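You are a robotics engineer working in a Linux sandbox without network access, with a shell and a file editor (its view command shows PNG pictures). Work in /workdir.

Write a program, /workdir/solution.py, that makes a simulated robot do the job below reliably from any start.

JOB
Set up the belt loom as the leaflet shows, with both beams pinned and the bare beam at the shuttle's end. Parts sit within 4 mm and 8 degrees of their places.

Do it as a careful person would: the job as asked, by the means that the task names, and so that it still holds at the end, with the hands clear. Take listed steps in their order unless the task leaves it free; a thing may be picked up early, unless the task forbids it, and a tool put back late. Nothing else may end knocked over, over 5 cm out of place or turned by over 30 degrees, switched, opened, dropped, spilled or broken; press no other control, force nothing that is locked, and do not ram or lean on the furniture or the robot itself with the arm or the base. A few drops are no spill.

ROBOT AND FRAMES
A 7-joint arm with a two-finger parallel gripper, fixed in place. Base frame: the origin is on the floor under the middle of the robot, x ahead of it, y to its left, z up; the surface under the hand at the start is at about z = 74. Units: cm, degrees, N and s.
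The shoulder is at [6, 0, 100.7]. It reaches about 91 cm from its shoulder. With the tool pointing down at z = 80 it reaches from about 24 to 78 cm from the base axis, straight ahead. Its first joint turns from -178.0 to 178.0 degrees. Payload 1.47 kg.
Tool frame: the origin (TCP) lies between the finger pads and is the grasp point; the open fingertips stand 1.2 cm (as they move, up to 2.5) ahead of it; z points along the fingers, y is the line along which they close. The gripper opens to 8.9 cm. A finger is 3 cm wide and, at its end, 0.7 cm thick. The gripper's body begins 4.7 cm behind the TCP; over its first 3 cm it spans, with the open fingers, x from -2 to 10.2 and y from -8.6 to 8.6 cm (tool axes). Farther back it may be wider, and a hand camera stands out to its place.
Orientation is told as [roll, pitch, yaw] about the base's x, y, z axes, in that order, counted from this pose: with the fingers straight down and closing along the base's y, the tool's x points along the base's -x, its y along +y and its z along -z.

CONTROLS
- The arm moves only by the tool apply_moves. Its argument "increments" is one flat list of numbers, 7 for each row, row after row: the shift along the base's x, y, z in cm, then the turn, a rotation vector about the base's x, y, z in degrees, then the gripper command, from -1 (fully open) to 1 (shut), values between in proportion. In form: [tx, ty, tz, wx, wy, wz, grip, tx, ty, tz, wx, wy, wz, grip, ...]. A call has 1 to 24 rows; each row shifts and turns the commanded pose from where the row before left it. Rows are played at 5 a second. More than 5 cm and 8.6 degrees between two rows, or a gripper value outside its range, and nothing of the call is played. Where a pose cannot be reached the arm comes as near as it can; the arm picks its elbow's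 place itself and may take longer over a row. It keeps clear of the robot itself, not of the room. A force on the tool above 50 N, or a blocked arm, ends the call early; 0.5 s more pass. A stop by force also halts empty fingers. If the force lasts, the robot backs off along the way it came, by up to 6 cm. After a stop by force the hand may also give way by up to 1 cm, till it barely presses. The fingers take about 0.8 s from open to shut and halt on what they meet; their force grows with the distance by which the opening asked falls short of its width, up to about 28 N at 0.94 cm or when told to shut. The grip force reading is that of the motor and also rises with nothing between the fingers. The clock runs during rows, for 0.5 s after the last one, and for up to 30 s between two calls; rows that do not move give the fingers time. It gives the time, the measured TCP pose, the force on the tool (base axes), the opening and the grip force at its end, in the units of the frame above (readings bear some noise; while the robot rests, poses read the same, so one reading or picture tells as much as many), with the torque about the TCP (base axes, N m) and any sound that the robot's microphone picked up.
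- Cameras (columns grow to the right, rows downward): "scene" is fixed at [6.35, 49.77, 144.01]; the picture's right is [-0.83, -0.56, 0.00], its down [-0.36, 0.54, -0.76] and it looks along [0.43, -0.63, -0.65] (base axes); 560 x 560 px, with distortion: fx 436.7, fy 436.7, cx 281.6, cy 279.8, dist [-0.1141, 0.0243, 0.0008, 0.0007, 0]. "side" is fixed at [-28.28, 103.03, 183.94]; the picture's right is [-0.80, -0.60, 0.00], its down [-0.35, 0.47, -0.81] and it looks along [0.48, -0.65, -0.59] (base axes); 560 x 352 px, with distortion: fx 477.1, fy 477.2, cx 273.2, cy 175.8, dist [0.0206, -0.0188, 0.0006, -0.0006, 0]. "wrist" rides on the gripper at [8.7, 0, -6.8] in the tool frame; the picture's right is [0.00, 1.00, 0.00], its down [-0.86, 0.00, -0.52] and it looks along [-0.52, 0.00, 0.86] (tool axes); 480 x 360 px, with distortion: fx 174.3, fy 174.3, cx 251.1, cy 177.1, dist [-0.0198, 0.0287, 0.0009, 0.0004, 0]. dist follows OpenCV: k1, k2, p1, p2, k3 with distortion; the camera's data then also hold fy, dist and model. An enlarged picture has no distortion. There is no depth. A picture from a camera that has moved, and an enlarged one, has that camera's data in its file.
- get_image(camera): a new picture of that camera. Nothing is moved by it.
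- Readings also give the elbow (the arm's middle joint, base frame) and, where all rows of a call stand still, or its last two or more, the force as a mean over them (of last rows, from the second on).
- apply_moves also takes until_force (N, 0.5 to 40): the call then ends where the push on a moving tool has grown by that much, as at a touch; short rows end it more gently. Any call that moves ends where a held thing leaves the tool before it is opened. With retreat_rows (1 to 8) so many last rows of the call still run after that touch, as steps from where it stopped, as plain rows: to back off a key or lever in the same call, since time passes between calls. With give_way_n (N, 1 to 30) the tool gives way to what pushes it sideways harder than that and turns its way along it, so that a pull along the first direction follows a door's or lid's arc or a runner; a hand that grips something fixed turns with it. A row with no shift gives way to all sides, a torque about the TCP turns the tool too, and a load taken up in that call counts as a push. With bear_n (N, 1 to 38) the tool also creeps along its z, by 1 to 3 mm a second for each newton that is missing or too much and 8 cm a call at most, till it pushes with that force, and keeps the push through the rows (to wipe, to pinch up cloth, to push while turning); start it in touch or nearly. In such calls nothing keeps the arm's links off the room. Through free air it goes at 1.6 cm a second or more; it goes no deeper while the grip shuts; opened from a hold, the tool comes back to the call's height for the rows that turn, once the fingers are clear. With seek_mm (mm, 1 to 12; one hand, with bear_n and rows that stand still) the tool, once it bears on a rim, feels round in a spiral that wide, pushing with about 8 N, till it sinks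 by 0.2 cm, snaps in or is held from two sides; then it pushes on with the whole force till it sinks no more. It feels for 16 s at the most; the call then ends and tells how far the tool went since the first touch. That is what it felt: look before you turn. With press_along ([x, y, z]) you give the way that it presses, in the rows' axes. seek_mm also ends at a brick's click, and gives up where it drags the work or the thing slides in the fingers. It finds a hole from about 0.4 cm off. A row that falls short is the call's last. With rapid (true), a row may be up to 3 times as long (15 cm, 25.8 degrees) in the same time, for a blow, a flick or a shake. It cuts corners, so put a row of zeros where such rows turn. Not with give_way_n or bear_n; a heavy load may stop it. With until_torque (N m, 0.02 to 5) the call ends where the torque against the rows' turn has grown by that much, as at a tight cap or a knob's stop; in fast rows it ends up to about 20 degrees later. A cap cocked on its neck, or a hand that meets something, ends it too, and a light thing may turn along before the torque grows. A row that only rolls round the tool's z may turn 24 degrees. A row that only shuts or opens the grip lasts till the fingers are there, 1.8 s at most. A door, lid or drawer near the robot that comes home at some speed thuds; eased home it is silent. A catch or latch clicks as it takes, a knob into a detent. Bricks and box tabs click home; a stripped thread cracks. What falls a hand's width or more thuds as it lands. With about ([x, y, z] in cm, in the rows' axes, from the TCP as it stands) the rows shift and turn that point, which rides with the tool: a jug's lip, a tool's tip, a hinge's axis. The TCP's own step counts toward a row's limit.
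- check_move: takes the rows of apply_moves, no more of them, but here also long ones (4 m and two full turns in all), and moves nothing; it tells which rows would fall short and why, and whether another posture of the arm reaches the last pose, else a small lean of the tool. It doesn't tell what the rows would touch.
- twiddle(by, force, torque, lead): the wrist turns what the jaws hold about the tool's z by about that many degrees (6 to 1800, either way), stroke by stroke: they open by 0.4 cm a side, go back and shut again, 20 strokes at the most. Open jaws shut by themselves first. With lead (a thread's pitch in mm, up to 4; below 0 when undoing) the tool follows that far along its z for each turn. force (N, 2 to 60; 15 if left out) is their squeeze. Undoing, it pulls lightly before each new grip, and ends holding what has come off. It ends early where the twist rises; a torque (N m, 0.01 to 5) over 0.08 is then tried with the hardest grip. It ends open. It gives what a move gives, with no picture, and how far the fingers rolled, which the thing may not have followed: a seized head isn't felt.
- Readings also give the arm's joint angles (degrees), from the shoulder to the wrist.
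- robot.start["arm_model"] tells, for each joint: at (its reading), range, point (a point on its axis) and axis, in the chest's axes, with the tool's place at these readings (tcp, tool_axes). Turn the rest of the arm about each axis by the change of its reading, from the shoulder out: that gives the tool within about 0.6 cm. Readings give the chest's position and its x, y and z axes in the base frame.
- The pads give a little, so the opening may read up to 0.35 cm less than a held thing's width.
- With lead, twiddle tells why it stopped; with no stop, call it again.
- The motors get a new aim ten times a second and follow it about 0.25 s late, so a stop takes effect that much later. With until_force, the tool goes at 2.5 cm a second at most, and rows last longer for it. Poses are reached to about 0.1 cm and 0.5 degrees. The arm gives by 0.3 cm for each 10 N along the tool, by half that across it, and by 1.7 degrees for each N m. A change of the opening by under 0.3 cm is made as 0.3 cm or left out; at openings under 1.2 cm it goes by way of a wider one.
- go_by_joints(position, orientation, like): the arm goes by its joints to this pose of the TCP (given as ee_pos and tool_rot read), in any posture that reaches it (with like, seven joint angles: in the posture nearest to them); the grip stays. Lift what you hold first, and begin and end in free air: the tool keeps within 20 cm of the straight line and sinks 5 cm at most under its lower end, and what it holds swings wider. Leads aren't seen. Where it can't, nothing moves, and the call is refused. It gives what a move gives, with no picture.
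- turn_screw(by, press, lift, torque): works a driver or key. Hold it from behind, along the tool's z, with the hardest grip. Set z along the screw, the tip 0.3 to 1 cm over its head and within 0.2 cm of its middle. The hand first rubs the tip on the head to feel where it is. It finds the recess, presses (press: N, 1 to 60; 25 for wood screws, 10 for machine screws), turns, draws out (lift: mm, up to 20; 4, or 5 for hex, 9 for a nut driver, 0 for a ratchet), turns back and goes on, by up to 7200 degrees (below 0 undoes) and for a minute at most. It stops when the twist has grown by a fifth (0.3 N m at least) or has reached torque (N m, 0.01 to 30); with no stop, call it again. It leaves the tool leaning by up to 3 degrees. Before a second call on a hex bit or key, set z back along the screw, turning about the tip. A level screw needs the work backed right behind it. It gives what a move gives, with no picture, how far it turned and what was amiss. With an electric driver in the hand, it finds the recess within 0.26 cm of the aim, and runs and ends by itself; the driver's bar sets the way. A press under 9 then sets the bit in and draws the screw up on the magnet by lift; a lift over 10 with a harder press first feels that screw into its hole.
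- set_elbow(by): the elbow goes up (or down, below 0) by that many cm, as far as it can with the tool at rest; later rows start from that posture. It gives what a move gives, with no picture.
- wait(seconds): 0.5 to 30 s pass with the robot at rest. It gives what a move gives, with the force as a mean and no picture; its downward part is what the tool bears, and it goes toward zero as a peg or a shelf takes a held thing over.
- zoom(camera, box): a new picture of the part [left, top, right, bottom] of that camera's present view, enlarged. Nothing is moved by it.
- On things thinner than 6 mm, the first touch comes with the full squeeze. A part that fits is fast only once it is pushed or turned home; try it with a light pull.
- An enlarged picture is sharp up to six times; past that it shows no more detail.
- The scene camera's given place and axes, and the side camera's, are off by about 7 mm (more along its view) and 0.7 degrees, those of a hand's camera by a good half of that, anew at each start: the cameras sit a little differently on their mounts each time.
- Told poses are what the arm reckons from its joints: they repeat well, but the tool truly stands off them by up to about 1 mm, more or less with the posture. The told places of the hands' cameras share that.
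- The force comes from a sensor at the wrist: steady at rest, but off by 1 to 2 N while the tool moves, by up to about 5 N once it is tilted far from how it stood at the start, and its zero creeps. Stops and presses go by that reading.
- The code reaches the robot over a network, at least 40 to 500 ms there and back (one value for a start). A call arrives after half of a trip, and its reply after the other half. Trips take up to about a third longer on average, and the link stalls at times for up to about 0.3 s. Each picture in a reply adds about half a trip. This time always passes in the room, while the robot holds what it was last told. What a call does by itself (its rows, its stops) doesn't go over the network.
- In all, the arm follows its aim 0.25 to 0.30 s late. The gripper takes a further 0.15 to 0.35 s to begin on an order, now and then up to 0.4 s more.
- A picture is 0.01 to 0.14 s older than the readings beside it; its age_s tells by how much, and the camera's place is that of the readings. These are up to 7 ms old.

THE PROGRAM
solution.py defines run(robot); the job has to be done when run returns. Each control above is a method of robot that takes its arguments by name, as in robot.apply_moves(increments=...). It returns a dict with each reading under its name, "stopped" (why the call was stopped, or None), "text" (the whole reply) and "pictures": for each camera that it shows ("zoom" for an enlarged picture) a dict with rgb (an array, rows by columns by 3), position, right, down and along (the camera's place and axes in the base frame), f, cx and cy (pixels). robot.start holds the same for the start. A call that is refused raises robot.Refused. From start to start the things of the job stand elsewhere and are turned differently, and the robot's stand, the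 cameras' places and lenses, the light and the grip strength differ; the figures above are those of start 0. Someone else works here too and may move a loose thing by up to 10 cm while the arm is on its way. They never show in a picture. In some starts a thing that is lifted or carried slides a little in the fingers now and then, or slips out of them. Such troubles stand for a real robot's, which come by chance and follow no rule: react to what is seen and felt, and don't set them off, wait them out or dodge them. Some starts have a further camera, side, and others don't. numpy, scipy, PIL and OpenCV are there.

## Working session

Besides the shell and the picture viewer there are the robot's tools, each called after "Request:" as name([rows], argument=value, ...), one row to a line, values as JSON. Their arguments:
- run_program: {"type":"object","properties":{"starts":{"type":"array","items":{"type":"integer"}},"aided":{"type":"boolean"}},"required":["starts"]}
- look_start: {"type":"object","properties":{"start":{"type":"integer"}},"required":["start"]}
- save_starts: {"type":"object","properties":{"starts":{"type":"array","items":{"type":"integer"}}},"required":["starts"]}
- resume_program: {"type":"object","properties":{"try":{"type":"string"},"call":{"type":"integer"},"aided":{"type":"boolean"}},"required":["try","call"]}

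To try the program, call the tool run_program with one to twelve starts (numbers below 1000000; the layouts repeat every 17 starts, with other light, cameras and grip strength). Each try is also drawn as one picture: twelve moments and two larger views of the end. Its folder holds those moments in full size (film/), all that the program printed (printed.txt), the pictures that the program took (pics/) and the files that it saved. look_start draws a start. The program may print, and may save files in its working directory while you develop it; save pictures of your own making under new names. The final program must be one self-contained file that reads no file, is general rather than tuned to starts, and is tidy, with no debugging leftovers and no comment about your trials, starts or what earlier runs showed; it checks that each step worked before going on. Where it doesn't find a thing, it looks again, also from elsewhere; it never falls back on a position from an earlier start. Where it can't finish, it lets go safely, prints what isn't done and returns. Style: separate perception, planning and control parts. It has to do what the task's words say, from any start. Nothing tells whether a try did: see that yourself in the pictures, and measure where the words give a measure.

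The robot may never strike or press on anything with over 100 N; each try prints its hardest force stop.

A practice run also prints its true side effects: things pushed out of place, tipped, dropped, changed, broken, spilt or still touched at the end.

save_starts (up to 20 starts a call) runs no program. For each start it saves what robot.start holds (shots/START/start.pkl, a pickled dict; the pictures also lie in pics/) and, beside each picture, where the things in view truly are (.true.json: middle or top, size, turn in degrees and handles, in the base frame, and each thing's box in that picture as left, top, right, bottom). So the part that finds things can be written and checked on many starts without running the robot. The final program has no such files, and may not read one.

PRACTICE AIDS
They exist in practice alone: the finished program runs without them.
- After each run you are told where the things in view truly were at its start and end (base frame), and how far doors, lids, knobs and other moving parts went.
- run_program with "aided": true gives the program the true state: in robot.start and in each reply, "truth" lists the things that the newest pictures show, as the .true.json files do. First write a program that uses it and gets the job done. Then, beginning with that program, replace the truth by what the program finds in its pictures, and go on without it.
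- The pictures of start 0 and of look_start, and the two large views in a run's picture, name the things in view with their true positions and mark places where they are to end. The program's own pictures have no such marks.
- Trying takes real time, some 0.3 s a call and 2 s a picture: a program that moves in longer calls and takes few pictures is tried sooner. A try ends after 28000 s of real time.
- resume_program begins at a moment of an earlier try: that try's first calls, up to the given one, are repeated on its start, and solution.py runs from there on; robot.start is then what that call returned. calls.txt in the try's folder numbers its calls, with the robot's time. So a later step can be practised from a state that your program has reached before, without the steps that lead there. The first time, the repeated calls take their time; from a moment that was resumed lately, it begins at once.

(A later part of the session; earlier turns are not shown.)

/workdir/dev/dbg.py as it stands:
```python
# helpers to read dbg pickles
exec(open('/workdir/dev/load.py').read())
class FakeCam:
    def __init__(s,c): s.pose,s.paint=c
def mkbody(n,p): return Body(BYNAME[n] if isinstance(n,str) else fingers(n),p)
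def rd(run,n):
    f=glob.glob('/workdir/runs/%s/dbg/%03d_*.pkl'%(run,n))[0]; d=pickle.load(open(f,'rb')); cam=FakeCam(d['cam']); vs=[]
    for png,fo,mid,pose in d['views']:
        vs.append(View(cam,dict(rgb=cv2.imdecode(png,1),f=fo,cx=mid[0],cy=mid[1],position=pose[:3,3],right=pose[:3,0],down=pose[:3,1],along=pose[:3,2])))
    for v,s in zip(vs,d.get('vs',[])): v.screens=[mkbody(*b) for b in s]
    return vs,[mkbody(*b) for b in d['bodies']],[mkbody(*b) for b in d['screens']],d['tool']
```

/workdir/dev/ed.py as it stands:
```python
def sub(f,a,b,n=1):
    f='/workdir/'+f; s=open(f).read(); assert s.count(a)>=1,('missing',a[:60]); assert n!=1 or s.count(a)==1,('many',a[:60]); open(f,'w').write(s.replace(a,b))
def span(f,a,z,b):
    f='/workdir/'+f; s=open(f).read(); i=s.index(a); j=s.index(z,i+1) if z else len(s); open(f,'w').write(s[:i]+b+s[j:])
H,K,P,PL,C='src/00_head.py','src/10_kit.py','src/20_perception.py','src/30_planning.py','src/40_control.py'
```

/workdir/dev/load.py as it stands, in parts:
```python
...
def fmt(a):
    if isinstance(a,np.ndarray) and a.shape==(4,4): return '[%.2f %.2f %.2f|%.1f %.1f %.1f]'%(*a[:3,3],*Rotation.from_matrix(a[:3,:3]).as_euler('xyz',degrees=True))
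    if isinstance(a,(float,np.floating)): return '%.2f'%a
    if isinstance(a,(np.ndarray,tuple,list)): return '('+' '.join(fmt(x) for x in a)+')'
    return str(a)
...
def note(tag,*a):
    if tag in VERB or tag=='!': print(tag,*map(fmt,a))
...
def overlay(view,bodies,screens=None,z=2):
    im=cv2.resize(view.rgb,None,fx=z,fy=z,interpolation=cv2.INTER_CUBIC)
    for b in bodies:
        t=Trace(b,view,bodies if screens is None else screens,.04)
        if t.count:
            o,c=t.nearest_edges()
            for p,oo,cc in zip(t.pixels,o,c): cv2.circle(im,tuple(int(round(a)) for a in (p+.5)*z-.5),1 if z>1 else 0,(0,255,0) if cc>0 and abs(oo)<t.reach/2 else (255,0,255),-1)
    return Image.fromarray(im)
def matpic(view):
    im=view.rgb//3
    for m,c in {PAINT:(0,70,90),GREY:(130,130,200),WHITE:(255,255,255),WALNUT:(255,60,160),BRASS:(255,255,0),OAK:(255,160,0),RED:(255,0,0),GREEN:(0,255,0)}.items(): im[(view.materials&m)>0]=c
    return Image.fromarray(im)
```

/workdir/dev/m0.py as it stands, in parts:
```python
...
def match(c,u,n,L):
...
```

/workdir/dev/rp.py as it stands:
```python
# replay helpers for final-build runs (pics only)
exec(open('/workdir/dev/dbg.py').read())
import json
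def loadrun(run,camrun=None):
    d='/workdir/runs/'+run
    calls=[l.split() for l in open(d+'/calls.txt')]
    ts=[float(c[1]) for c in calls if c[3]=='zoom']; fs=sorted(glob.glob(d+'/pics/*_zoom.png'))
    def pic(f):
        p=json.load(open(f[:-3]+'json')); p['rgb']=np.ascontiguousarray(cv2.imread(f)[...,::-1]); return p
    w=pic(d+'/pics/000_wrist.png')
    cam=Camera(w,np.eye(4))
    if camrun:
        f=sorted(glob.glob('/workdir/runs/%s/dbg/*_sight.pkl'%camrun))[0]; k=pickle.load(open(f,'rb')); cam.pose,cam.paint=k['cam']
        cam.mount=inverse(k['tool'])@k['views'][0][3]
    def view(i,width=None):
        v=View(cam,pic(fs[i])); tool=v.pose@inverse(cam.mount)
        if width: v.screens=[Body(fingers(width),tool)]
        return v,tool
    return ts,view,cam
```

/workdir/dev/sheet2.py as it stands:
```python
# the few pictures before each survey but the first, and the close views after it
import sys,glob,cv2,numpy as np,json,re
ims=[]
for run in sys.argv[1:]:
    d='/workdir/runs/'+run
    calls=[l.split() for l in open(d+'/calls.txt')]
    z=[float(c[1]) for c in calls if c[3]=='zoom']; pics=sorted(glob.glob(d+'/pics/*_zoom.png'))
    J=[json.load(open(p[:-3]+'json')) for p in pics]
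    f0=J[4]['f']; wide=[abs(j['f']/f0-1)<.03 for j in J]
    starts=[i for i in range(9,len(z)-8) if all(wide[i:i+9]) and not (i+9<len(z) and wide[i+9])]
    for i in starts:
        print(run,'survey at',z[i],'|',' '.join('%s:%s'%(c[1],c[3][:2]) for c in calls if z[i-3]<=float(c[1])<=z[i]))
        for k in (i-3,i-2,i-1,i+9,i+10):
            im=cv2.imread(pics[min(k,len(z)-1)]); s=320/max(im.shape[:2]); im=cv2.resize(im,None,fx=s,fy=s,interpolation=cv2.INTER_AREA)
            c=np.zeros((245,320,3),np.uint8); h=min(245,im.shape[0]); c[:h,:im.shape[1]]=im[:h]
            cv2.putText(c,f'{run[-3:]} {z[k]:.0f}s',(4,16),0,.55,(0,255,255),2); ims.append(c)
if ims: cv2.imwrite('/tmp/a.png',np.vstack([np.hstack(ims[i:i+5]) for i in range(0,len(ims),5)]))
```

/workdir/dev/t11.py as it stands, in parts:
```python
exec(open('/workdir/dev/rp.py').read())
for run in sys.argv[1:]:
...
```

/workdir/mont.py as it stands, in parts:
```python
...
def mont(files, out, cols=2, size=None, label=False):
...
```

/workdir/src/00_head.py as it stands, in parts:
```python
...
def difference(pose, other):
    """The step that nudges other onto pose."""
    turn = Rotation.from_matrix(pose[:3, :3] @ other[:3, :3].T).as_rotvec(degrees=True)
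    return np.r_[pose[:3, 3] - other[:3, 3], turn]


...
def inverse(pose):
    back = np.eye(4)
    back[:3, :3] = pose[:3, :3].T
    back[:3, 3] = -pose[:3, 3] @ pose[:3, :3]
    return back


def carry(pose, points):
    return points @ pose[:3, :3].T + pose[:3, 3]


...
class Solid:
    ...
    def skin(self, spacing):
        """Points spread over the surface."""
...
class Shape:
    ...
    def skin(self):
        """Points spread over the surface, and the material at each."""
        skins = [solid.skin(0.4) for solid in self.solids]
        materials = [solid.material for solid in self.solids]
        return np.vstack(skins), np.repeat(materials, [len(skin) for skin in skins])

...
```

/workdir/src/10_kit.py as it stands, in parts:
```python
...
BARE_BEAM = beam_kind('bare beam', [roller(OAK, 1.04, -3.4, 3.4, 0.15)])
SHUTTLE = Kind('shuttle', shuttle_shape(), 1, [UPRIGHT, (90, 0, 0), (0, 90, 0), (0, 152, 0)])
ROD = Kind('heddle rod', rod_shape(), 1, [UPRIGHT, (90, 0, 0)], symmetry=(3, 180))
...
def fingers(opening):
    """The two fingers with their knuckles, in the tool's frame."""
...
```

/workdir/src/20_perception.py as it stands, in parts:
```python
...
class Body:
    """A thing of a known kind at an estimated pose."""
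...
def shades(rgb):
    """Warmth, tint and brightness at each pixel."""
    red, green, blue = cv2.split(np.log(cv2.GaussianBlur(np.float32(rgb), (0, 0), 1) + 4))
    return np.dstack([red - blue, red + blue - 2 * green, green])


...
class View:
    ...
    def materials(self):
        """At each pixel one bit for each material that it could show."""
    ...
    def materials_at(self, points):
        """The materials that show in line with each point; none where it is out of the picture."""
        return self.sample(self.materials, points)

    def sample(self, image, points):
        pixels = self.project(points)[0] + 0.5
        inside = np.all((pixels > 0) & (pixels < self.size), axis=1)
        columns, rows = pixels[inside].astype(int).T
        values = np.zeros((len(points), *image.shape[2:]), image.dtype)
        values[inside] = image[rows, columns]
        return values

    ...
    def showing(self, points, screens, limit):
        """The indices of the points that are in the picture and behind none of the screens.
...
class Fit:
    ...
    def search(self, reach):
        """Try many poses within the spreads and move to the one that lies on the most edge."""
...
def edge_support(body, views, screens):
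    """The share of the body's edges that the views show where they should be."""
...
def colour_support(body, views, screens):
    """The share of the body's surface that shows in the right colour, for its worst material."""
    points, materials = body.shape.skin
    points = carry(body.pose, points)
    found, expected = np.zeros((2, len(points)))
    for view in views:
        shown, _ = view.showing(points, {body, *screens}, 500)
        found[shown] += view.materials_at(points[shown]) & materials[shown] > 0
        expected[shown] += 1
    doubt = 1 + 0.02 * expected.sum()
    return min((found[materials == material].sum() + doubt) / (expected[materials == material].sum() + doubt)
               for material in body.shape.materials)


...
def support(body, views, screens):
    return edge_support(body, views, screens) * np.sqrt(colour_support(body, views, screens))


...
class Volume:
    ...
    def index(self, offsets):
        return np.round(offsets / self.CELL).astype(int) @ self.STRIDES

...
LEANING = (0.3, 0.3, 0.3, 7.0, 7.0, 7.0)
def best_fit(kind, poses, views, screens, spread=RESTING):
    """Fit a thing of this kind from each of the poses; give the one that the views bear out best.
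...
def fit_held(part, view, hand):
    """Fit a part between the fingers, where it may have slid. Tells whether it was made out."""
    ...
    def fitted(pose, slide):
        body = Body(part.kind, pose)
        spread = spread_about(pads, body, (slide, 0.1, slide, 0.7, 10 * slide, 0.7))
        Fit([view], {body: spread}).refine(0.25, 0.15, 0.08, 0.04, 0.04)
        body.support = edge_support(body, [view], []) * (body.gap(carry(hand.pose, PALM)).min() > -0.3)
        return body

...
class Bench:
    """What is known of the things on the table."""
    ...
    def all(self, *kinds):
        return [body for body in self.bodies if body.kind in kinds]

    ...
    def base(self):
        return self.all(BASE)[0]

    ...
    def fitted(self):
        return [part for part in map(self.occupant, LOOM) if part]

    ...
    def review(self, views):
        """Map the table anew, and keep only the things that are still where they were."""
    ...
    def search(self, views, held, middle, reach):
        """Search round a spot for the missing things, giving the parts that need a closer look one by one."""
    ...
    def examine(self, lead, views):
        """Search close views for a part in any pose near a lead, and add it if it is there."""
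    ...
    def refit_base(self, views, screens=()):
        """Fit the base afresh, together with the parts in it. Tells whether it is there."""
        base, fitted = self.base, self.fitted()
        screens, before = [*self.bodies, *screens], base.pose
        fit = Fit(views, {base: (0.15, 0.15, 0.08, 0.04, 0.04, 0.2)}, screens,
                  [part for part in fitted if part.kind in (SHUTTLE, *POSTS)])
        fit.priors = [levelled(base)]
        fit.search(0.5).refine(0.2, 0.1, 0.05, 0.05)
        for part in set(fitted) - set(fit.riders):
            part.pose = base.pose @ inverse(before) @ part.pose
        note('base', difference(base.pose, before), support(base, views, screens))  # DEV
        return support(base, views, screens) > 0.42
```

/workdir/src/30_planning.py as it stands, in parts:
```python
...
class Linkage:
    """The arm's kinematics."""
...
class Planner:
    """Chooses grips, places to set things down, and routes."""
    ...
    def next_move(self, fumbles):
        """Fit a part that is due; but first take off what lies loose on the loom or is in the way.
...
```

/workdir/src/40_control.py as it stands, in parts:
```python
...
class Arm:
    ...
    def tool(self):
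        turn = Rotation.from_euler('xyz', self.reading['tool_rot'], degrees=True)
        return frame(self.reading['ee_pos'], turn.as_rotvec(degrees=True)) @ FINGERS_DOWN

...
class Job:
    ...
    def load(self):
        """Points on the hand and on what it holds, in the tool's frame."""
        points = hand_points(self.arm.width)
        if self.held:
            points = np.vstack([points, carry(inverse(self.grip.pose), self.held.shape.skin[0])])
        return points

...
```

View /tmp/a.png

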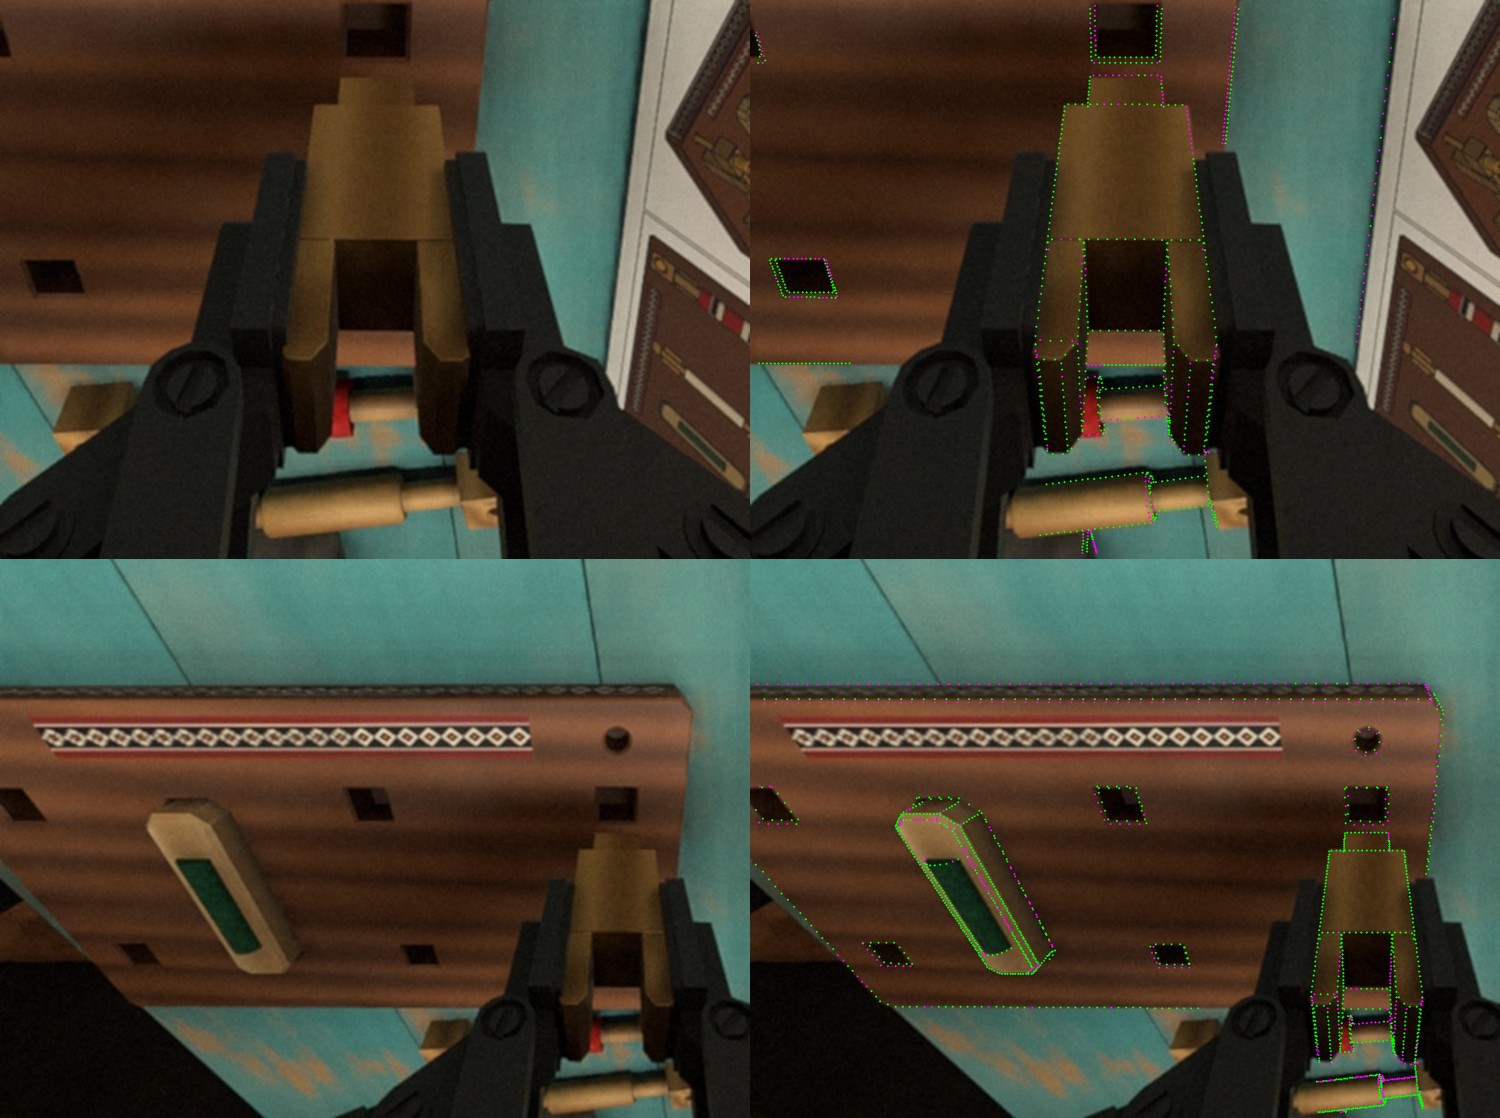

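```bash
cd /workdir && python3 - <<'E'
s=open('dev/sheet2.py').read()
a=s.index("    f0=J[4]"); b=s.index("    for i in starts")
s=s[:a]+"    F=[j['f'] for j in J]; starts=[i for i in range(9,len(z)-8) if np.ptp(F[i:i+9])<1.5 and abs(F[i-1]-F[i])>=1.5]\n"+s[b:]
open('dev/sheet2.py','w').write(s)
E
rm /tmp/a.png; python3 dev/sheet2.py 050_start114
```

```text
050_start114 survey at 129.9 | 106.3:zo 108.0:ap 108.1:zo 109.6:ap 110.4:ap 111.3:ap 112.1:ap 113.5:ap 114.9:ap 116.8:ap 118.4:ap 120.5:go 120.6:zo 122.3:ap 124.0:ap 125.8:ap 127.4:ap 129.7:go 129.9:zo
050_start114 survey at 207.9 | 189.8:zo 192.7:ap 192.8:zo 194.9:ap 197.0:ap 198.2:ap 200.0:ap 200.2:zo 201.9:ap 203.3:ap 204.3:ap 207.8:go 207.9:zo
050_start114 survey at 309.5 | 300.3:zo 302.7:ap 302.8:zo 303.2:zo 305.0:ap 306.0:ap 309.4:go 309.5:zo
050_start114 survey at 516.6 | 492.6:zo 494.0:ap 494.1:zo 495.9:ap 496.7:ap 498.1:ap 500.0:ap 501.9:ap 504.3:ap 506.7:go 506.9:zo 508.9:ap 510.7:ap 512.5:ap 513.7:ap 516.5:go 516.6:zo
050_start114 survey at 567.9 | 549.6:zo 554.5:ap 556.7:go 558.3:ap 558.4:zo 559.8:ap 559.9:zo 561.6:ap 563.2:ap 564.4:ap 567.8:go 567.9:zo
050_start114 survey at 784.0 | 765.9:zo 767.5:ap 767.7:zo 769.0:ap 769.1:zo 771.1:ap 771.9:ap 773.3:ap 774.7:ap 776.5:ap 778.2:ap 780.0:ap 781.0:ap 783.9:go 784.0:zo
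050_start114 survey at 858.6 | 817.4:zo 838.1:ap 840.3:go 841.9:ap 842.0:zo 843.4:ap 843.5:zo 845.4:ap 846.2:ap 847.7:ap 849.1:ap 850.9:ap 852.1:ap 853.7:ap 855.3:ap 858.5:go 858.6:zo
```

View /tmp/a.png

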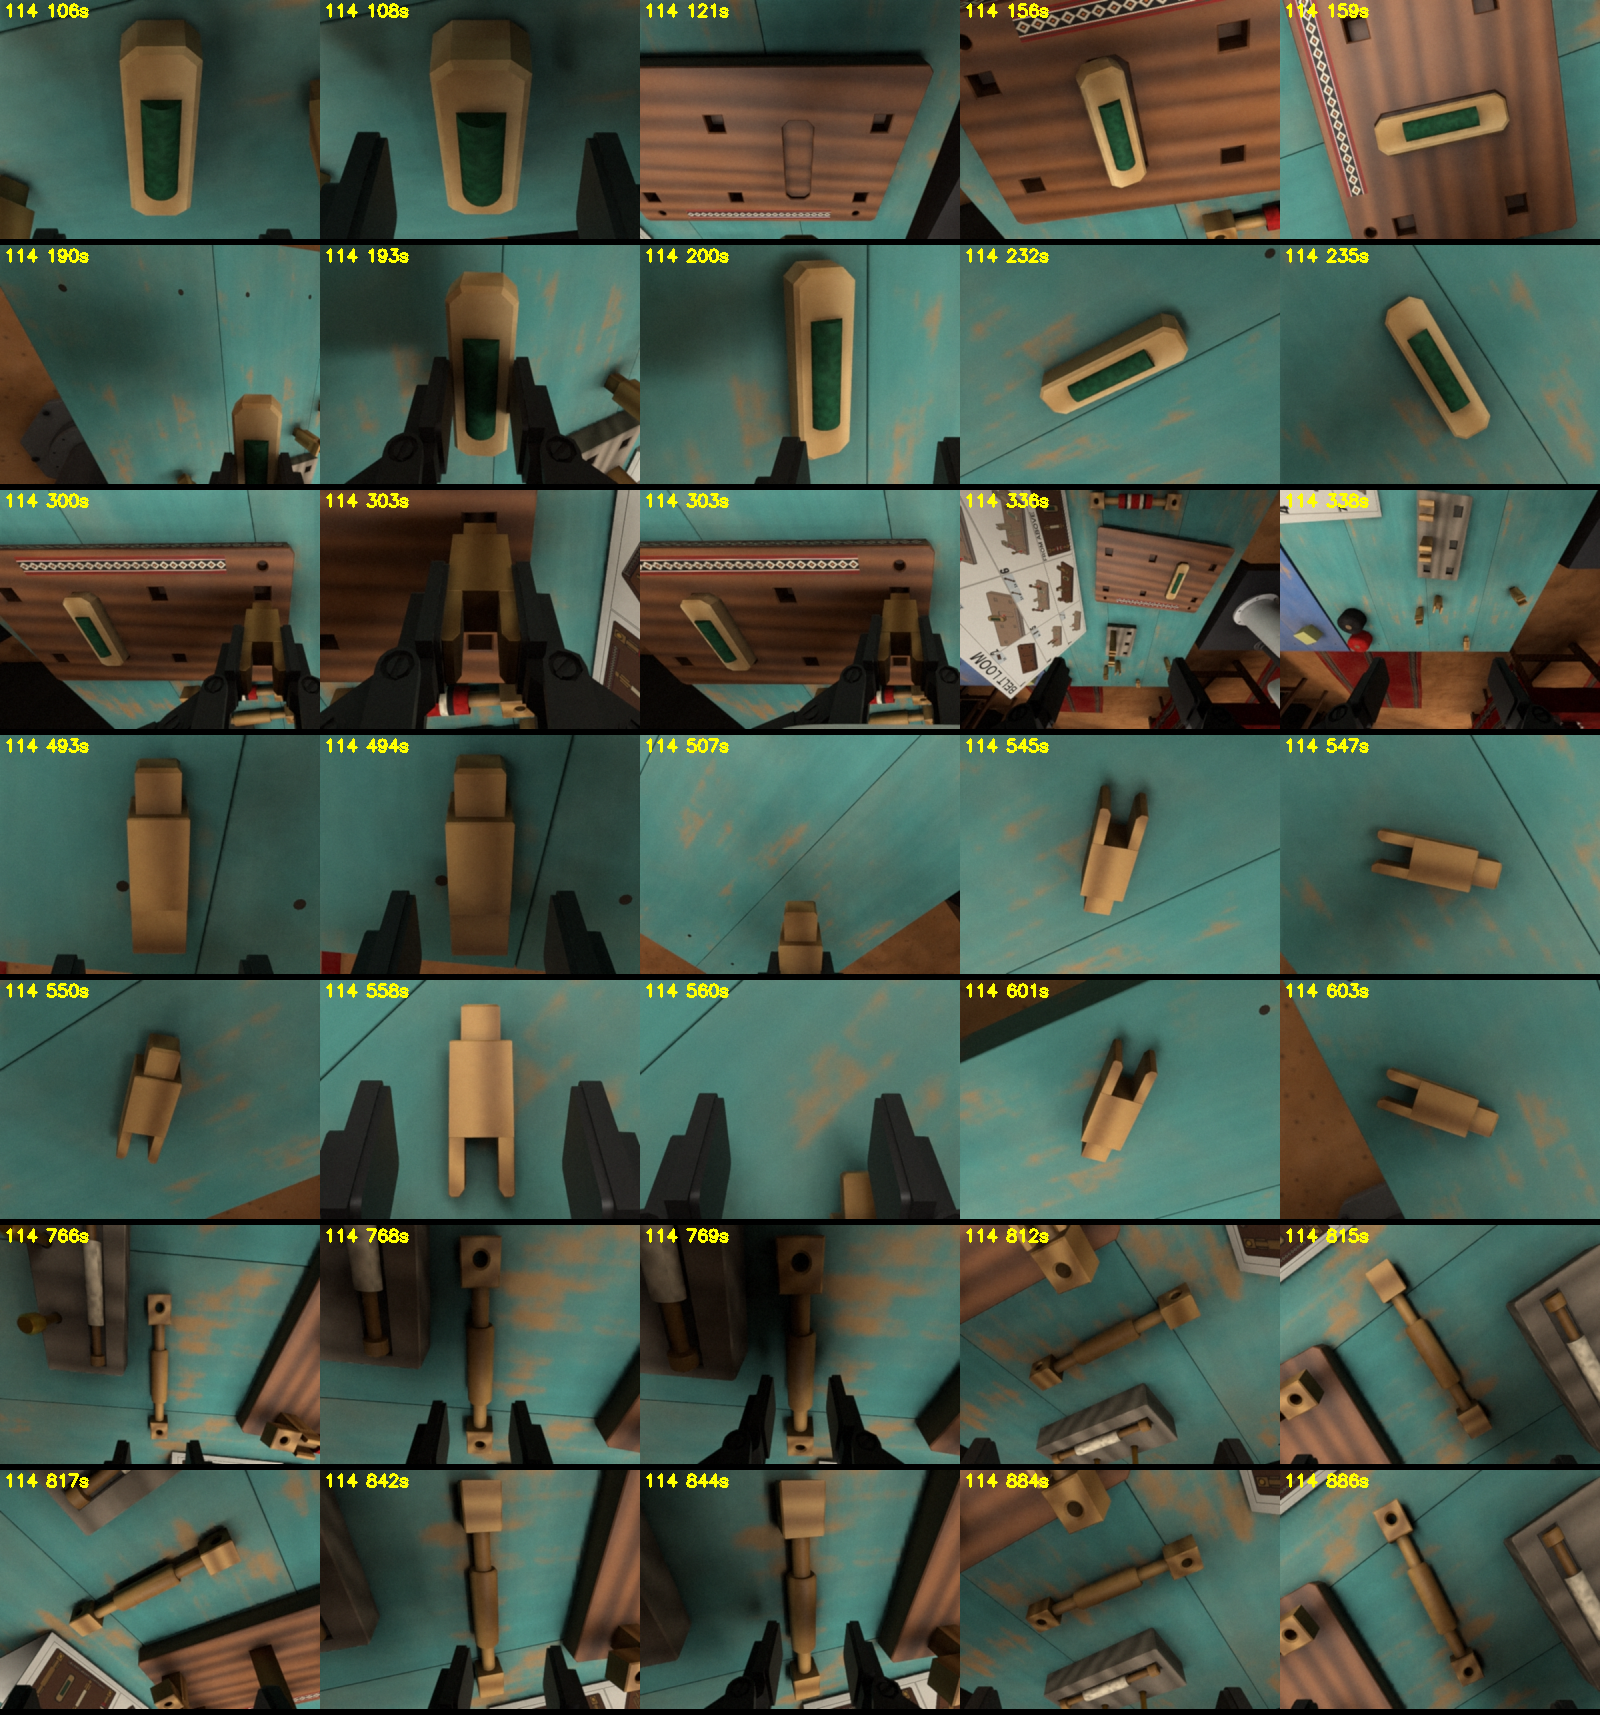

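```bash
cd /workdir && cat > dev/t14.py <<'E'
exec(open('/workdir/dev/rp.py').read())
ts,view,cam=loadrun('050_start114','051_start114')
_,bs,_,tool0=rd('051_start114',11)
i=int(np.argmin(abs(np.array(ts)-302.8)))
vs=[view(i,2.5)[0],view(i+1,2.5)[0]]; tool=view(i)[1]
part=bs[-1]; part.pose=tool@inverse(tool0)@part.pose
print(fit_held(part,vs[0],Body(fingers(2.5),tool)))
bn=Bench(); bn.bodies=bs[:-1]; print(bn.refit_base(vs,[part]))
b=bn.base
for v in ([vs[0]],[vs[1]],vs): print(edge_support(b,v,bs),colour_support(b,v,bs))
pts=carry(b.pose,b.shape.skin[0])
for v in vs:
    sh,_=v.showing(pts,{b,*bs},2000); c=v.sample(shades(v.rgb),pts[sh])-cam.paint
    print(np.percentile(c,[2,10,25,50,75,90,98],axis=0).T.round(2))
mont([overlay(vs[0],[b],bs),overlay(vs[1],[b],bs),matpic(vs[0]),matpic(vs[1])],'/tmp/a.png',2,750)
E
python3 dev/t14.py
```

```text
True
False
0.6699290219177797 0.5397238343005804
0.5624714141800073 0.45616348055372447
0.5900537050909636 0.4916023604176123
[[ 0.61  1.06  1.12  1.4   1.58  1.67  1.72]
 [ 0.31  0.36  0.39  0.46  0.53  0.56  0.6 ]
 [-2.3  -1.8  -1.54 -1.24 -0.64 -0.5  -0.45]]
[[ 0.19  0.59  1.03  1.2   1.33  1.47  1.64]
 [ 0.14  0.34  0.43  0.49  0.53  0.57  0.75]
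 [-2.1  -1.45 -1.17 -0.94 -0.68 -0.41 -0.16]]
```

View /tmp/a.png

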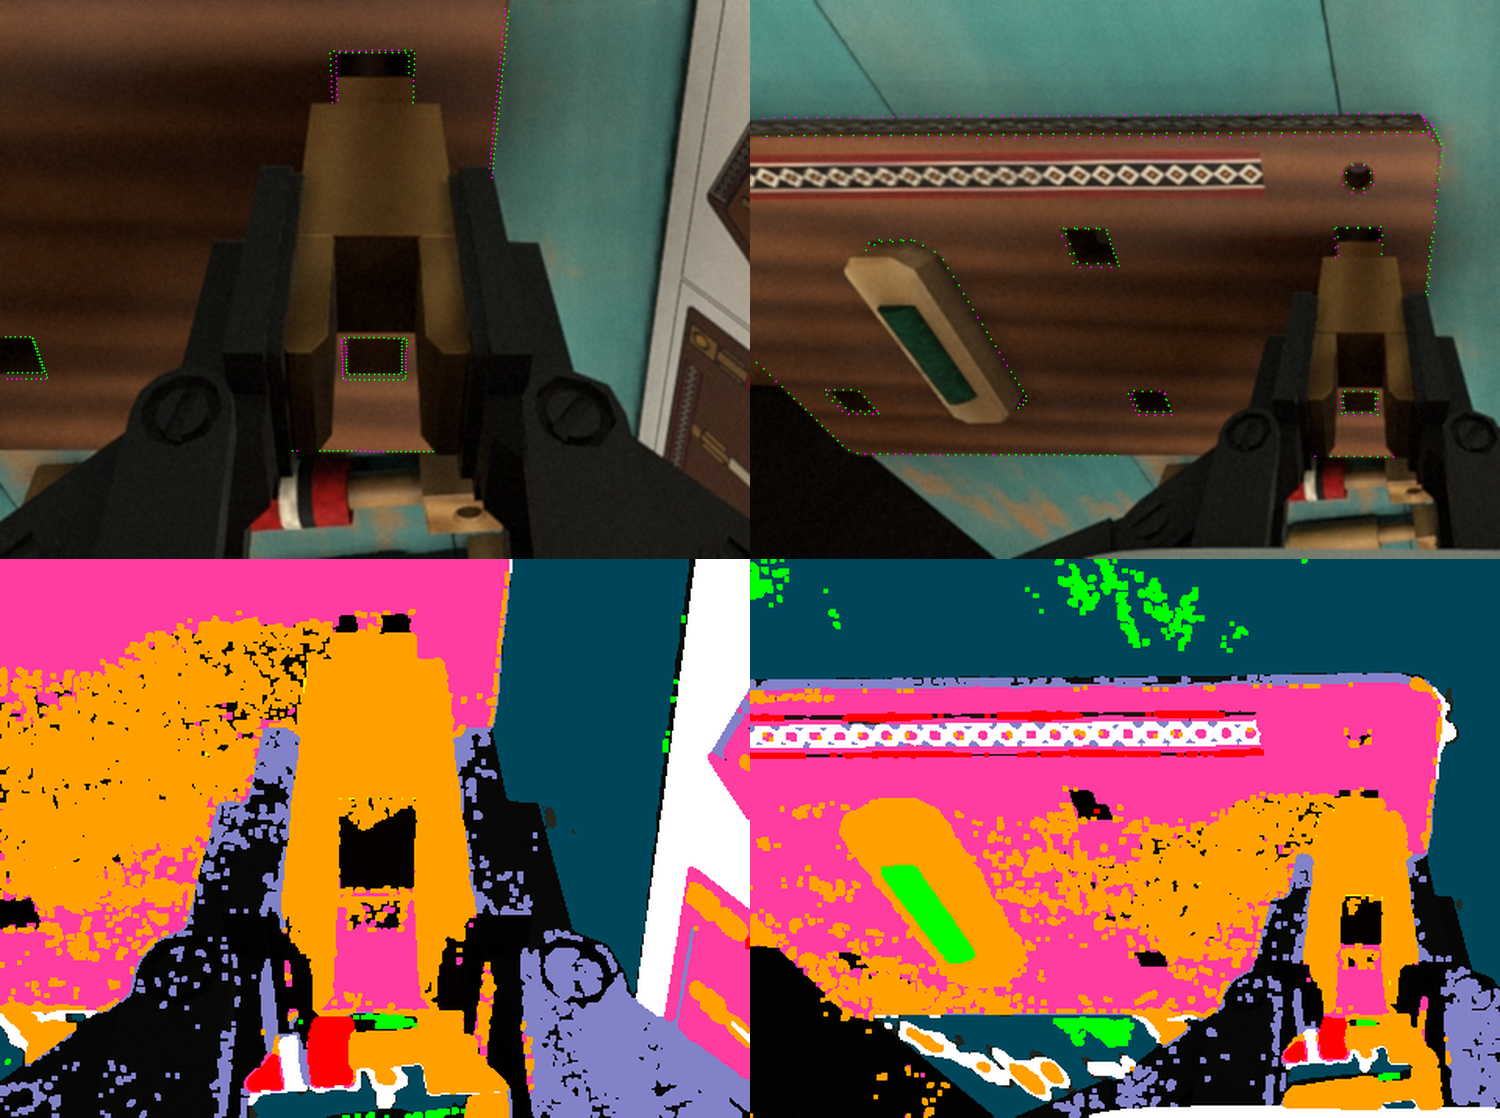

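```bash
cd /workdir && python3 - <<'E'
exec(open('dev/ed.py').read())
sub(P,"""        note('base', difference(base.pose, before), support(base, views, screens))  # DEV
        return support(base, views, screens) > 0.42""","""        note('base', difference(base.pose, before), edge_support(base, views, screens))  # DEV
        return edge_support(base, views, screens) > 0.48""")
E
cat > dev/t15.py <<'E'
exec(open('/workdir/dev/rp.py').read())
ts,view,cam=loadrun('050_start114','051_start114')
at=lambda t:int(np.argmin(abs(np.array(ts)-t)))
f=sorted(glob.glob('/workdir/runs/051_start114/dbg/*_survey.pkl'))[0]
_,bs,_,_=rd('051_start114',int(os.path.basename(f)[:3]))
bn=Bench(); bn.bodies=[b for b in bs if b.kind is not SHUTTLE]; bn.untouched=False
vs=[view(i,8.9)[0] for i in range(at(130),at(130)+9)]
bn.review(vs)
for lead in bn.search(vs,None,np.zeros(3),100):
    bn.examine(lead,[view(i,8.9)[0] for i in range(at(156),at(156)+3)])
print(fmt(bn.base.pose),[(b.kind.name,fmt(b.pose)) for b in bn.all(SHUTTLE)],len(bn.fitted()))
st=pickle.load(open('/workdir/shots/%d/start.pkl'%(114%17),'rb'))
pl=Planner(Linkage(st),bn); p=pl.next_move(1)
print(p.cost,fmt(p.part.pose@p.grip.pose),fmt(p.goal),fmt(p.goal@p.grip.pose),p.grip.style[1:],p.berth is not None)
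for t in (176.6,178.1,189.8,192.8,200.2): print(t,fmt(view(at(t))[1]))
E
V=examine,spot,found python3 dev/t15.py
```

```text
spot shuttle 0.83 8 [36.64 -10.74 77.64|179.8 -28.2 -6.5] 0.62
found shuttle [36.64 -10.74 77.64|179.8 -28.2 -6.5] 0.62
spot shuttle 0.84 7 [36.43 -10.94 77.54|0.4 0.7 -6.8] 0.45
spot shuttle 0.22 1 [34.99 -14.54 81.54|89.8 -0.2 82.1] 0.12
spot shuttle 0.15 1 [37.58 -8.33 81.55|89.9 -0.0 -168.7] 0.14
spot shuttle 0.00 1 [47.26 -12.33 77.10|0.1 0.0 -15.8] 0.02
spot shuttle 0.89 8 [36.28 -10.92 77.02|179.9 -12.0 173.2] 0.61
examine shuttle [36.64 -10.74 77.64|179.8 -28.2 -6.5] 0.62 [36.28 -10.92 77.02|179.9 -12.0 173.2] 0.61 0.69
[41.98 -11.76 75.25|0.0 -0.0 172.2] [('shuttle', '[36.28 -10.92 77.02|179.9 -12.0 173.2]')] 0
8.3638646043681 [36.86 -11.00 79.75|-168.0 -0.1 83.2] [39.00 38.50 75.13|180.0 28.0 -45.0] [39.93 37.57 77.60|152.0 0.0 -135.0] (2.8, (0, 0), -0.3) False
176.6 [36.88 -11.08 86.73|167.9 0.4 -96.9]
178.1 [37.01 -10.97 82.30|168.0 0.4 -96.8]
189.8 [32.73 41.86 93.54|152.2 0.0 90.1]
192.8 [32.59 42.04 81.17|152.2 0.0 90.1]
200.2 [32.69 41.91 84.71|153.3 -0.1 90.6]
```

```bash
cd /workdir && python3 - <<'E'
exec(open('dev/ed.py').read())
sub(K,"(0, 90, 0), (0, 152, 0)])","(0, 90, 0), (0, 152, 0)], [(0, 180, 0)])")
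E
V=examine,spot,found python3 dev/t15.py | head -12
cat > dev/t16.py <<'E'
exec(open('/workdir/dev/dbg.py').read())
import re
for lg in sorted(glob.glob('/workdir/runs/0[345]*/log.txt')):
    run=lg.split('/')[-2]; L=open(lg,errors='ignore').read().splitlines()
    for a,b in zip(L,L[1:]):
        m=re.match(r'\d+ show (\d+) (inspect|examine)',b)
        if m and (' inspect shuttle' in a or ' examine shuttle' in a):
            try: vs,bs,sc,tool=rd(run,int(m[1]))
            except Exception: continue
            p=bs[0].pose; sp=LEANING if m[2]=='examine' else (0.2, 0.2, 0.06, 0.5, 0.5, 4.0)
            r=[best_fit(SHUTTLE,[q],vs,sc,sp) for q in p@SHUTTLE.lookalikes]
            mg=r[0].support+.03*r[0].pose[2,2]+.02-r[1].support-.03*r[1].pose[2,2]
            if mg<.2 or p[2,2]<.9: print(run,m[1],m[2],'up %.2f'%p[2,2],fmt([x.support for x in r]),'margin %.2f'%mg,flush=True)
E
python3 dev/t16.py
```

```text
spot shuttle 0.83 8 [36.64 -10.74 77.64|179.8 -28.2 -6.5] 0.62
found shuttle [36.64 -10.74 77.64|179.8 -28.2 -6.5] 0.62
spot shuttle 0.84 7 [36.43 -10.94 77.54|0.4 0.7 -6.8] 0.45
spot shuttle 0.22 1 [34.99 -14.54 81.54|89.8 -0.2 82.1] 0.12
spot shuttle 0.15 1 [37.58 -8.33 81.55|89.9 -0.0 -168.7] 0.14
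spot shuttle 0.00 1 [47.26 -12.33 77.10|0.1 0.0 -15.8] 0.02
spot shuttle 0.89 8 [36.39 -10.94 77.51|0.1 12.0 -6.7] 0.66
examine shuttle [36.64 -10.74 77.64|179.8 -28.2 -6.5] 0.62 [36.39 -10.94 77.51|0.1 12.0 -6.7] 0.66 0.71
[41.98 -11.76 75.25|0.0 -0.0 172.2] [('shuttle', '[36.39 -10.94 77.51|0.1 12.0 -6.7]')] 0
1.9436420892795814 [36.88 -11.01 79.86|-168.0 -0.1 83.2] [36.53 -11.01 77.11|0.0 -0.0 172.2] [36.53 -11.01 79.51|180.0 -0.0 -97.8] (2.8, (0, 0), 0.1) True
176.6 [36.88 -11.08 86.73|167.9 0.4 -96.9]
178.1 [37.01 -10.97 82.30|168.0 0.4 -96.8]
030_start59 38 inspect up 1.00 (0.72 0.66) margin 0.14
032_start75 86 inspect up 1.00 (0.76 0.67) margin 0.17
033_start60 10 inspect up -0.87 (0.24 0.25) margin -0.05
033_start60 11 examine up 1.00 (0.60 0.54) margin 0.14
033_start61 5 inspect up -0.89 (0.74 0.09) margin 0.61
033_start61 6 inspect up -0.89 (0.73 0.08) margin 0.61
033_start61 9 inspect up -0.89 (0.62 0.00) margin 0.58
033_start61 10 inspect up -0.89 (0.59 0.00) margin 0.56
033_start61 22 inspect up 0.00 (0.79 0.26) margin 0.56
033_start61 23 inspect up 0.00 (0.49 0.44) margin 0.07
033_start61 24 inspect up 0.00 (0.47 0.44) margin 0.04
033_start61 122 inspect up 1.00 (0.77 0.68) margin 0.17
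033_start71 7 inspect up -0.88 (0.22 0.18) margin 0.01
033_start71 8 examine up 0.01 (0.66 0.21) margin 0.48
033_start71 10 inspect up 0.01 (0.79 0.32) margin 0.49
033_start71 11 inspect up 0.00 (0.76 0.29) margin 0.48
033_start71 13 inspect up -0.00 (0.66 0.31) margin 0.37
033_start71 14 inspect up 0.00 (0.64 0.46) margin 0.20
033_start71 15 inspect up 0.00 (0.66 0.48) margin 0.21
033_start71 98 inspect up 1.00 (0.62 0.54) margin 0.16
033_start72 16 inspect up -0.88 (0.24 0.21) margin -0.01
033_start72 17 examine up 0.01 (0.63 0.24) margin 0.42
033_start72 26 examine up 0.01 (0.18 0.15) margin 0.05
033_start72 27 examine up -0.26 (0.15 0.04) margin 0.10
033_start72 28 examine up 0.01 (0.11 0.06) margin 0.07
033_start72 29 examine up 0.23 (0.13 0.07) margin 0.10
033_start72 31 examine up -0.61 (0.13 0.07) margin 0.05
033_start72 32 examine up -0.80 (0.18 0.05) margin 0.11
033_start72 35 examine up -0.00 (0.64 0.24) margin 0.43
033_start72 40 inspect up 0.00 (0.80 0.26) margin 0.55
033_start72 41 inspect up 0.01 (0.79 0.25) margin 0.56
033_start72 43 inspect up 0.00 (0.73 0.28) margin 0.48
033_start72 44 inspect up 0.00 (0.70 0.49) margin 0.22
033_start72 45 inspect up 0.00 (0.66 0.49) margin 0.19
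033_start72 136 inspect up 1.00 (0.66 0.57) margin 0.17
034_start66 106 inspect up 1.00 (0.71 0.59) margin 0.19
034_start67 60 inspect up -0.97 (0.30 0.36) margin -0.10
034_start67 61 examine up 1.00 (0.63 0.66) margin 0.05
034_start68 4 examine up -0.89 (0.72 0.17) margin 0.52
034_start68 6 inspect up -0.89 (0.65 0.00) margin 0.62
034_start68 7 inspect up -0.89 (0.64 0.00) margin 0.61
034_start68 9 inspect up -0.00 (0.11 0.05) margin 0.08
034_start68 10 examine up -0.84 (0.61 0.14) margin 0.44
034_start68 12 inspect up -0.84 (0.56 0.00) margin 0.53
034_start68 13 examine up -0.88 (0.67 0.15) margin 0.49
034_start68 15 inspect up -0.88 (0.68 0.00) margin 0.64
034_start68 16 inspect up -0.88 (0.59 0.00) margin 0.56
034_start68 22 examine up -0.88 (0.61 0.14) margin 0.44
034_start68 24 inspect up -0.88 (0.64 0.00) margin 0.60
034_start68 25 inspect up -0.88 (0.53 0.00) margin 0.49
034_start68 31 examine up -0.88 (0.64 0.14) margin 0.47
034_start68 33 inspect up -0.88 (0.65 0.00) margin 0.61
034_start68 34 inspect up -0.88 (0.55 0.00) margin 0.51
034_start68 40 examine up -0.89 (0.59 0.13) margin 0.42
034_start68 42 inspect up -0.89 (0.66 0.00) margin 0.62
034_start68 43 inspect up -0.89 (0.66 0.00) margin 0.63
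034_start68 49 examine up -0.89 (0.63 0.15) margin 0.45
034_start68 51 inspect up -0.89 (0.65 0.00) margin 0.61
034_start68 52 inspect up -0.89 (0.52 0.00) margin 0.49
034_start69 4 examine up 0.01 (0.69 0.30) margin 0.42
034_start69 6 inspect up 0.01 (0.81 0.27) margin 0.56
034_start69 7 inspect up 0.01 (0.85 0.27) margin 0.60
034_start69 9 inspect up 0.00 (0.29 0.26) margin 0.05
034_start69 10 examine up -0.00 (0.45 0.27) margin 0.20
034_start69 12 inspect up 0.00 (0.33 0.42) margin -0.07
034_start69 13 inspect up 0.00 (0.46 0.40) margin 0.07
034_start69 99 inspect up 1.00 (0.73 0.62) margin 0.19
035_start67 29 examine up 1.00 (0.68 0.68) margin 0.08
035_start67 44 examine up 1.00 (0.63 0.65) margin 0.06
035_start67 65 examine up 1.00 (0.69 0.67) margin 0.10
035_start67 91 examine up 1.00 (0.64 0.66) margin 0.06
035_start67 107 inspect up 1.00 (0.53 0.58) margin 0.04
035_start68 97 inspect up 1.00 (0.67 0.58) margin 0.18
035_start73 4 examine up -0.88 (0.76 0.17) margin 0.56
035_start73 6 inspect up -0.88 (0.74 0.10) margin 0.61
035_start73 7 inspect up -0.88 (0.73 0.09) margin 0.60
035_start73 9 inspect up -0.00 (0.69 0.18) margin 0.53
035_start73 12 inspect up 0.00 (0.63 0.57) margin 0.09
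035_start73 13 inspect up 0.00 (0.58 0.58) margin 0.02
035_start73 101 inspect up 1.00 (0.66 0.66) margin 0.08
035_start76 54 examine up -0.89 (0.36 0.09) margin 0.23
035_start76 55 examine up 1.00 (0.64 0.64) margin 0.08
035_start76 113 examine up 1.00 (0.66 0.66) margin 0.08
035_start76 117 examine up 1.00 (0.65 0.66) margin 0.07
035_start76 121 examine up 1.00 (0.67 0.66) margin 0.09
038_start76 68 inspect up 1.00 (0.54 0.56) margin 0.06
040_start105 69 inspect up 1.00 (0.66 0.58) margin 0.16
040_start108 73 inspect up 1.00 (0.62 0.59) margin 0.10
040_start109 72 inspect up 1.00 (0.68 0.64) margin 0.12
048_start110 5 examine up 1.00 (0.70 0.61) margin 0.17
048_start111 6 examine up -0.88 (0.56 0.73) margin -0.20
048_start111 8 inspect up -0.87 (0.60 0.34) margin 0.24
048_start111 9 inspect up -0.87 (0.58 0.39) margin 0.16
048_start111 11 inspect up -0.88 (0.36 0.00) margin 0.33
048_start112 93 inspect up 1.00 (0.74 0.65) margin 0.18
048_start113 6 examine up 1.00 (0.71 0.65) margin 0.15
048_start113 112 inspect up 1.00 (0.58 0.60) margin 0.06
048_start114 12 examine up -0.94 (0.54 0.13) margin 0.38
048_start114 14 inspect up -0.94 (0.78 0.12) margin 0.62
048_start114 15 inspect up -0.94 (0.77 0.13) margin 0.61
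048_start114 17 inspect up 0.00 (0.71 0.17) margin 0.56
048_start114 20 inspect up 0.00 (0.57 0.56) margin 0.03
048_start114 21 inspect up 0.00 (0.55 0.55) margin 0.02
048_start114 69 examine up -0.89 (0.66 0.12) margin 0.50
048_start114 78 inspect up -0.89 (0.72 0.08) margin 0.61
048_start114 79 inspect up -0.89 (0.70 0.09) margin 0.58
048_start114 99 examine up -0.89 (0.64 0.14) margin 0.47
048_start114 104 inspect up -0.89 (0.70 0.09) margin 0.57
048_start114 105 inspect up -0.89 (0.72 0.10) margin 0.59
048_start114 107 inspect up -0.88 (0.70 0.00) margin 0.67
048_start114 110 inspect up -0.89 (0.71 0.07) margin 0.60
048_start114 111 inspect up -0.89 (0.72 0.08) margin 0.60
048_start114 113 inspect up -0.00 (0.70 0.18) margin 0.53
048_start114 114 inspect up 0.00 (0.58 0.53) margin 0.07
048_start114 115 inspect up 0.00 (0.58 0.56) margin 0.04
048_start114 168 inspect up 1.00 (0.02 0.02) margin 0.08
048_start114 212 examine up -0.88 (0.46 0.14) margin 0.28
048_start116 5 examine up 0.00 (0.66 0.38) margin 0.30
048_start116 11 inspect up 0.00 (0.84 0.36) margin 0.49
048_start116 12 inspect up 0.01 (0.84 0.34) margin 0.52
048_start116 14 inspect up 0.00 (0.29 0.14) margin 0.18
048_start116 15 inspect up 0.00 (0.71 0.16) margin 0.57
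048_start116 16 inspect up 0.00 (0.73 0.17) margin 0.58
048_start116 18 inspect up 0.00 (0.68 0.15) margin 0.55
048_start116 19 inspect up 0.00 (0.55 0.52) margin 0.05
048_start116 20 inspect up 0.00 (0.52 0.52) margin 0.02
049_start111 65 inspect up 1.00 (0.64 0.56) margin 0.16
051_start114 74 inspect up 1.00 (0.62 0.56) margin 0.14
```

```bash
cd /workdir && python3 dev/t1.py 1 19 20 24 26 27 30 31 32 33 > /tmp/before 2>&1 & cd /workdir; sleep 8; python3 - <<'E'
exec(open('dev/ed.py').read())
sub(P,'''    """The share of the body's surface that shows in the right colour, for its worst material."""
''','''    """The share of the body's surface that shows in the right colour, for its worst material.

    Where another of its own colours shows instead, that counts against it.
    """
''')
sub(P,"""        found[shown] += view.materials_at(points[shown]) & materials[shown] > 0
""","""        seen = view.materials_at(points[shown])
        found[shown] += np.where(seen & materials[shown], 1, -1.5 * (seen & body.kind.palette > 0))
""")
sub(P,"""np.sqrt(colour_support(body, views, screens))""","""np.sqrt(max(colour_support(body, views, screens), 0))""")
E
python3 dev/t16.py > /tmp/o2; grep 'up 1.00\|up 0.9' /tmp/o2; echo; grep 'margin -\|margin 0.0' /tmp/o2;  V=examine,found python3 dev/t15.py | head -4; wait; python3 dev/t1.py 1 19 20 24 26 27 30 31 32 33 > /tmp/after 2>&1; for f in before after; do grep -o '^[0-9]* \|red w [0-9.]*\|shutt [0-9.]*\|LEAD [a-z]* [0-9.]*' /tmp/$f | tr '\n' ' '; echo; done
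```

```text
030_start59 38 inspect up 1.00 (0.59 0.50) margin 0.17
033_start71 98 inspect up 1.00 (0.50 0.44) margin 0.14
033_start72 136 inspect up 1.00 (0.57 0.46) margin 0.20
034_start67 61 examine up 1.00 (0.36 0.47) margin -0.03
035_start67 29 examine up 1.00 (0.44 0.48) margin 0.04
035_start67 44 examine up 1.00 (0.41 0.46) margin 0.03
035_start67 65 examine up 1.00 (0.48 0.43) margin 0.13
035_start67 91 examine up 1.00 (0.41 0.46) margin 0.03
035_start67 107 inspect up 1.00 (0.00 0.49) margin -0.41
035_start73 101 inspect up 1.00 (0.45 0.50) margin 0.04
035_start76 55 examine up 1.00 (0.45 0.46) margin 0.07
035_start76 113 examine up 1.00 (0.41 0.45) margin 0.04
035_start76 117 examine up 1.00 (0.39 0.45) margin 0.02
035_start76 121 examine up 1.00 (0.44 0.46) margin 0.07
038_start76 68 inspect up 1.00 (0.19 0.43) margin -0.16
040_start105 69 inspect up 1.00 (0.58 0.48) margin 0.18
040_start108 73 inspect up 1.00 (0.45 0.43) margin 0.09
040_start109 72 inspect up 1.00 (0.48 0.47) margin 0.08
048_start113 112 inspect up 1.00 (0.34 0.49) margin -0.08
048_start114 168 inspect up 1.00 (0.02 0.02) margin 0.08
049_start111 65 inspect up 1.00 (0.51 0.46) margin 0.12
051_start114 74 inspect up 1.00 (0.46 0.45) margin 0.09

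033_start60 10 inspect up -0.87 (0.11 0.00) margin 0.08
033_start72 26 examine up 0.01 (0.07 0.00) margin 0.09
033_start72 28 examine up 0.01 (0.03 0.00) margin 0.05
033_start72 29 examine up 0.23 (0.00 0.00) margin 0.04
034_start67 60 inspect up -0.97 (0.15 0.34) margin -0.23
034_start67 61 examine up 1.00 (0.36 0.47) margin -0.03
034_start69 12 inspect up 0.00 (0.05 0.27) margin -0.20
034_start69 13 inspect up 0.00 (0.20 0.19) margin 0.03
035_start67 29 examine up 1.00 (0.44 0.48) margin 0.04
035_start67 44 examine up 1.00 (0.41 0.46) margin 0.03
035_start67 91 examine up 1.00 (0.41 0.46) margin 0.03
035_start67 107 inspect up 1.00 (0.00 0.49) margin -0.41
035_start73 101 inspect up 1.00 (0.45 0.50) margin 0.04
035_start76 55 examine up 1.00 (0.45 0.46) margin 0.07
035_start76 113 examine up 1.00 (0.41 0.45) margin 0.04
035_start76 117 examine up 1.00 (0.39 0.45) margin 0.02
035_start76 121 examine up 1.00 (0.44 0.46) margin 0.07
038_start76 68 inspect up 1.00 (0.19 0.43) margin -0.16
040_start108 73 inspect up 1.00 (0.45 0.43) margin 0.09
040_start109 72 inspect up 1.00 (0.48 0.47) margin 0.08
048_start111 6 examine up -0.88 (0.41 0.61) margin -0.23
048_start113 112 inspect up 1.00 (0.34 0.49) margin -0.08
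048_start114 168 inspect up 1.00 (0.02 0.02) margin 0.08
048_start114 212 examine up -0.88 (0.00 0.00) margin -0.03
051_start114 74 inspect up 1.00 (0.46 0.45) margin 0.09
found shuttle [36.64 -10.74 77.64|179.8 -28.2 -6.5] 0.57
examine shuttle [36.64 -10.74 77.64|179.8 -28.2 -6.5] 0.57 [36.39 -10.94 77.51|0.1 12.0 -6.7] 0.57 0.71
[41.98 -11.76 75.25|0.0 -0.0 172.2] [('shuttle', '[36.39 -10.94 77.51|0.1 12.0 -6.7]')] 0
1.9436420892795814 [36.88 -11.01 79.86|-168.0 -0.1 83.2] [36.53 -11.01 77.11|0.0 -0.0 172.2] [36.53 -11.01 79.51|180.0 -0.0 -97.8] (2.8, (0, 0), 0.1) True
Still running in the background as job /tmp/bash_jobs.1000/be3c9b186a9c (pid 5552).
```

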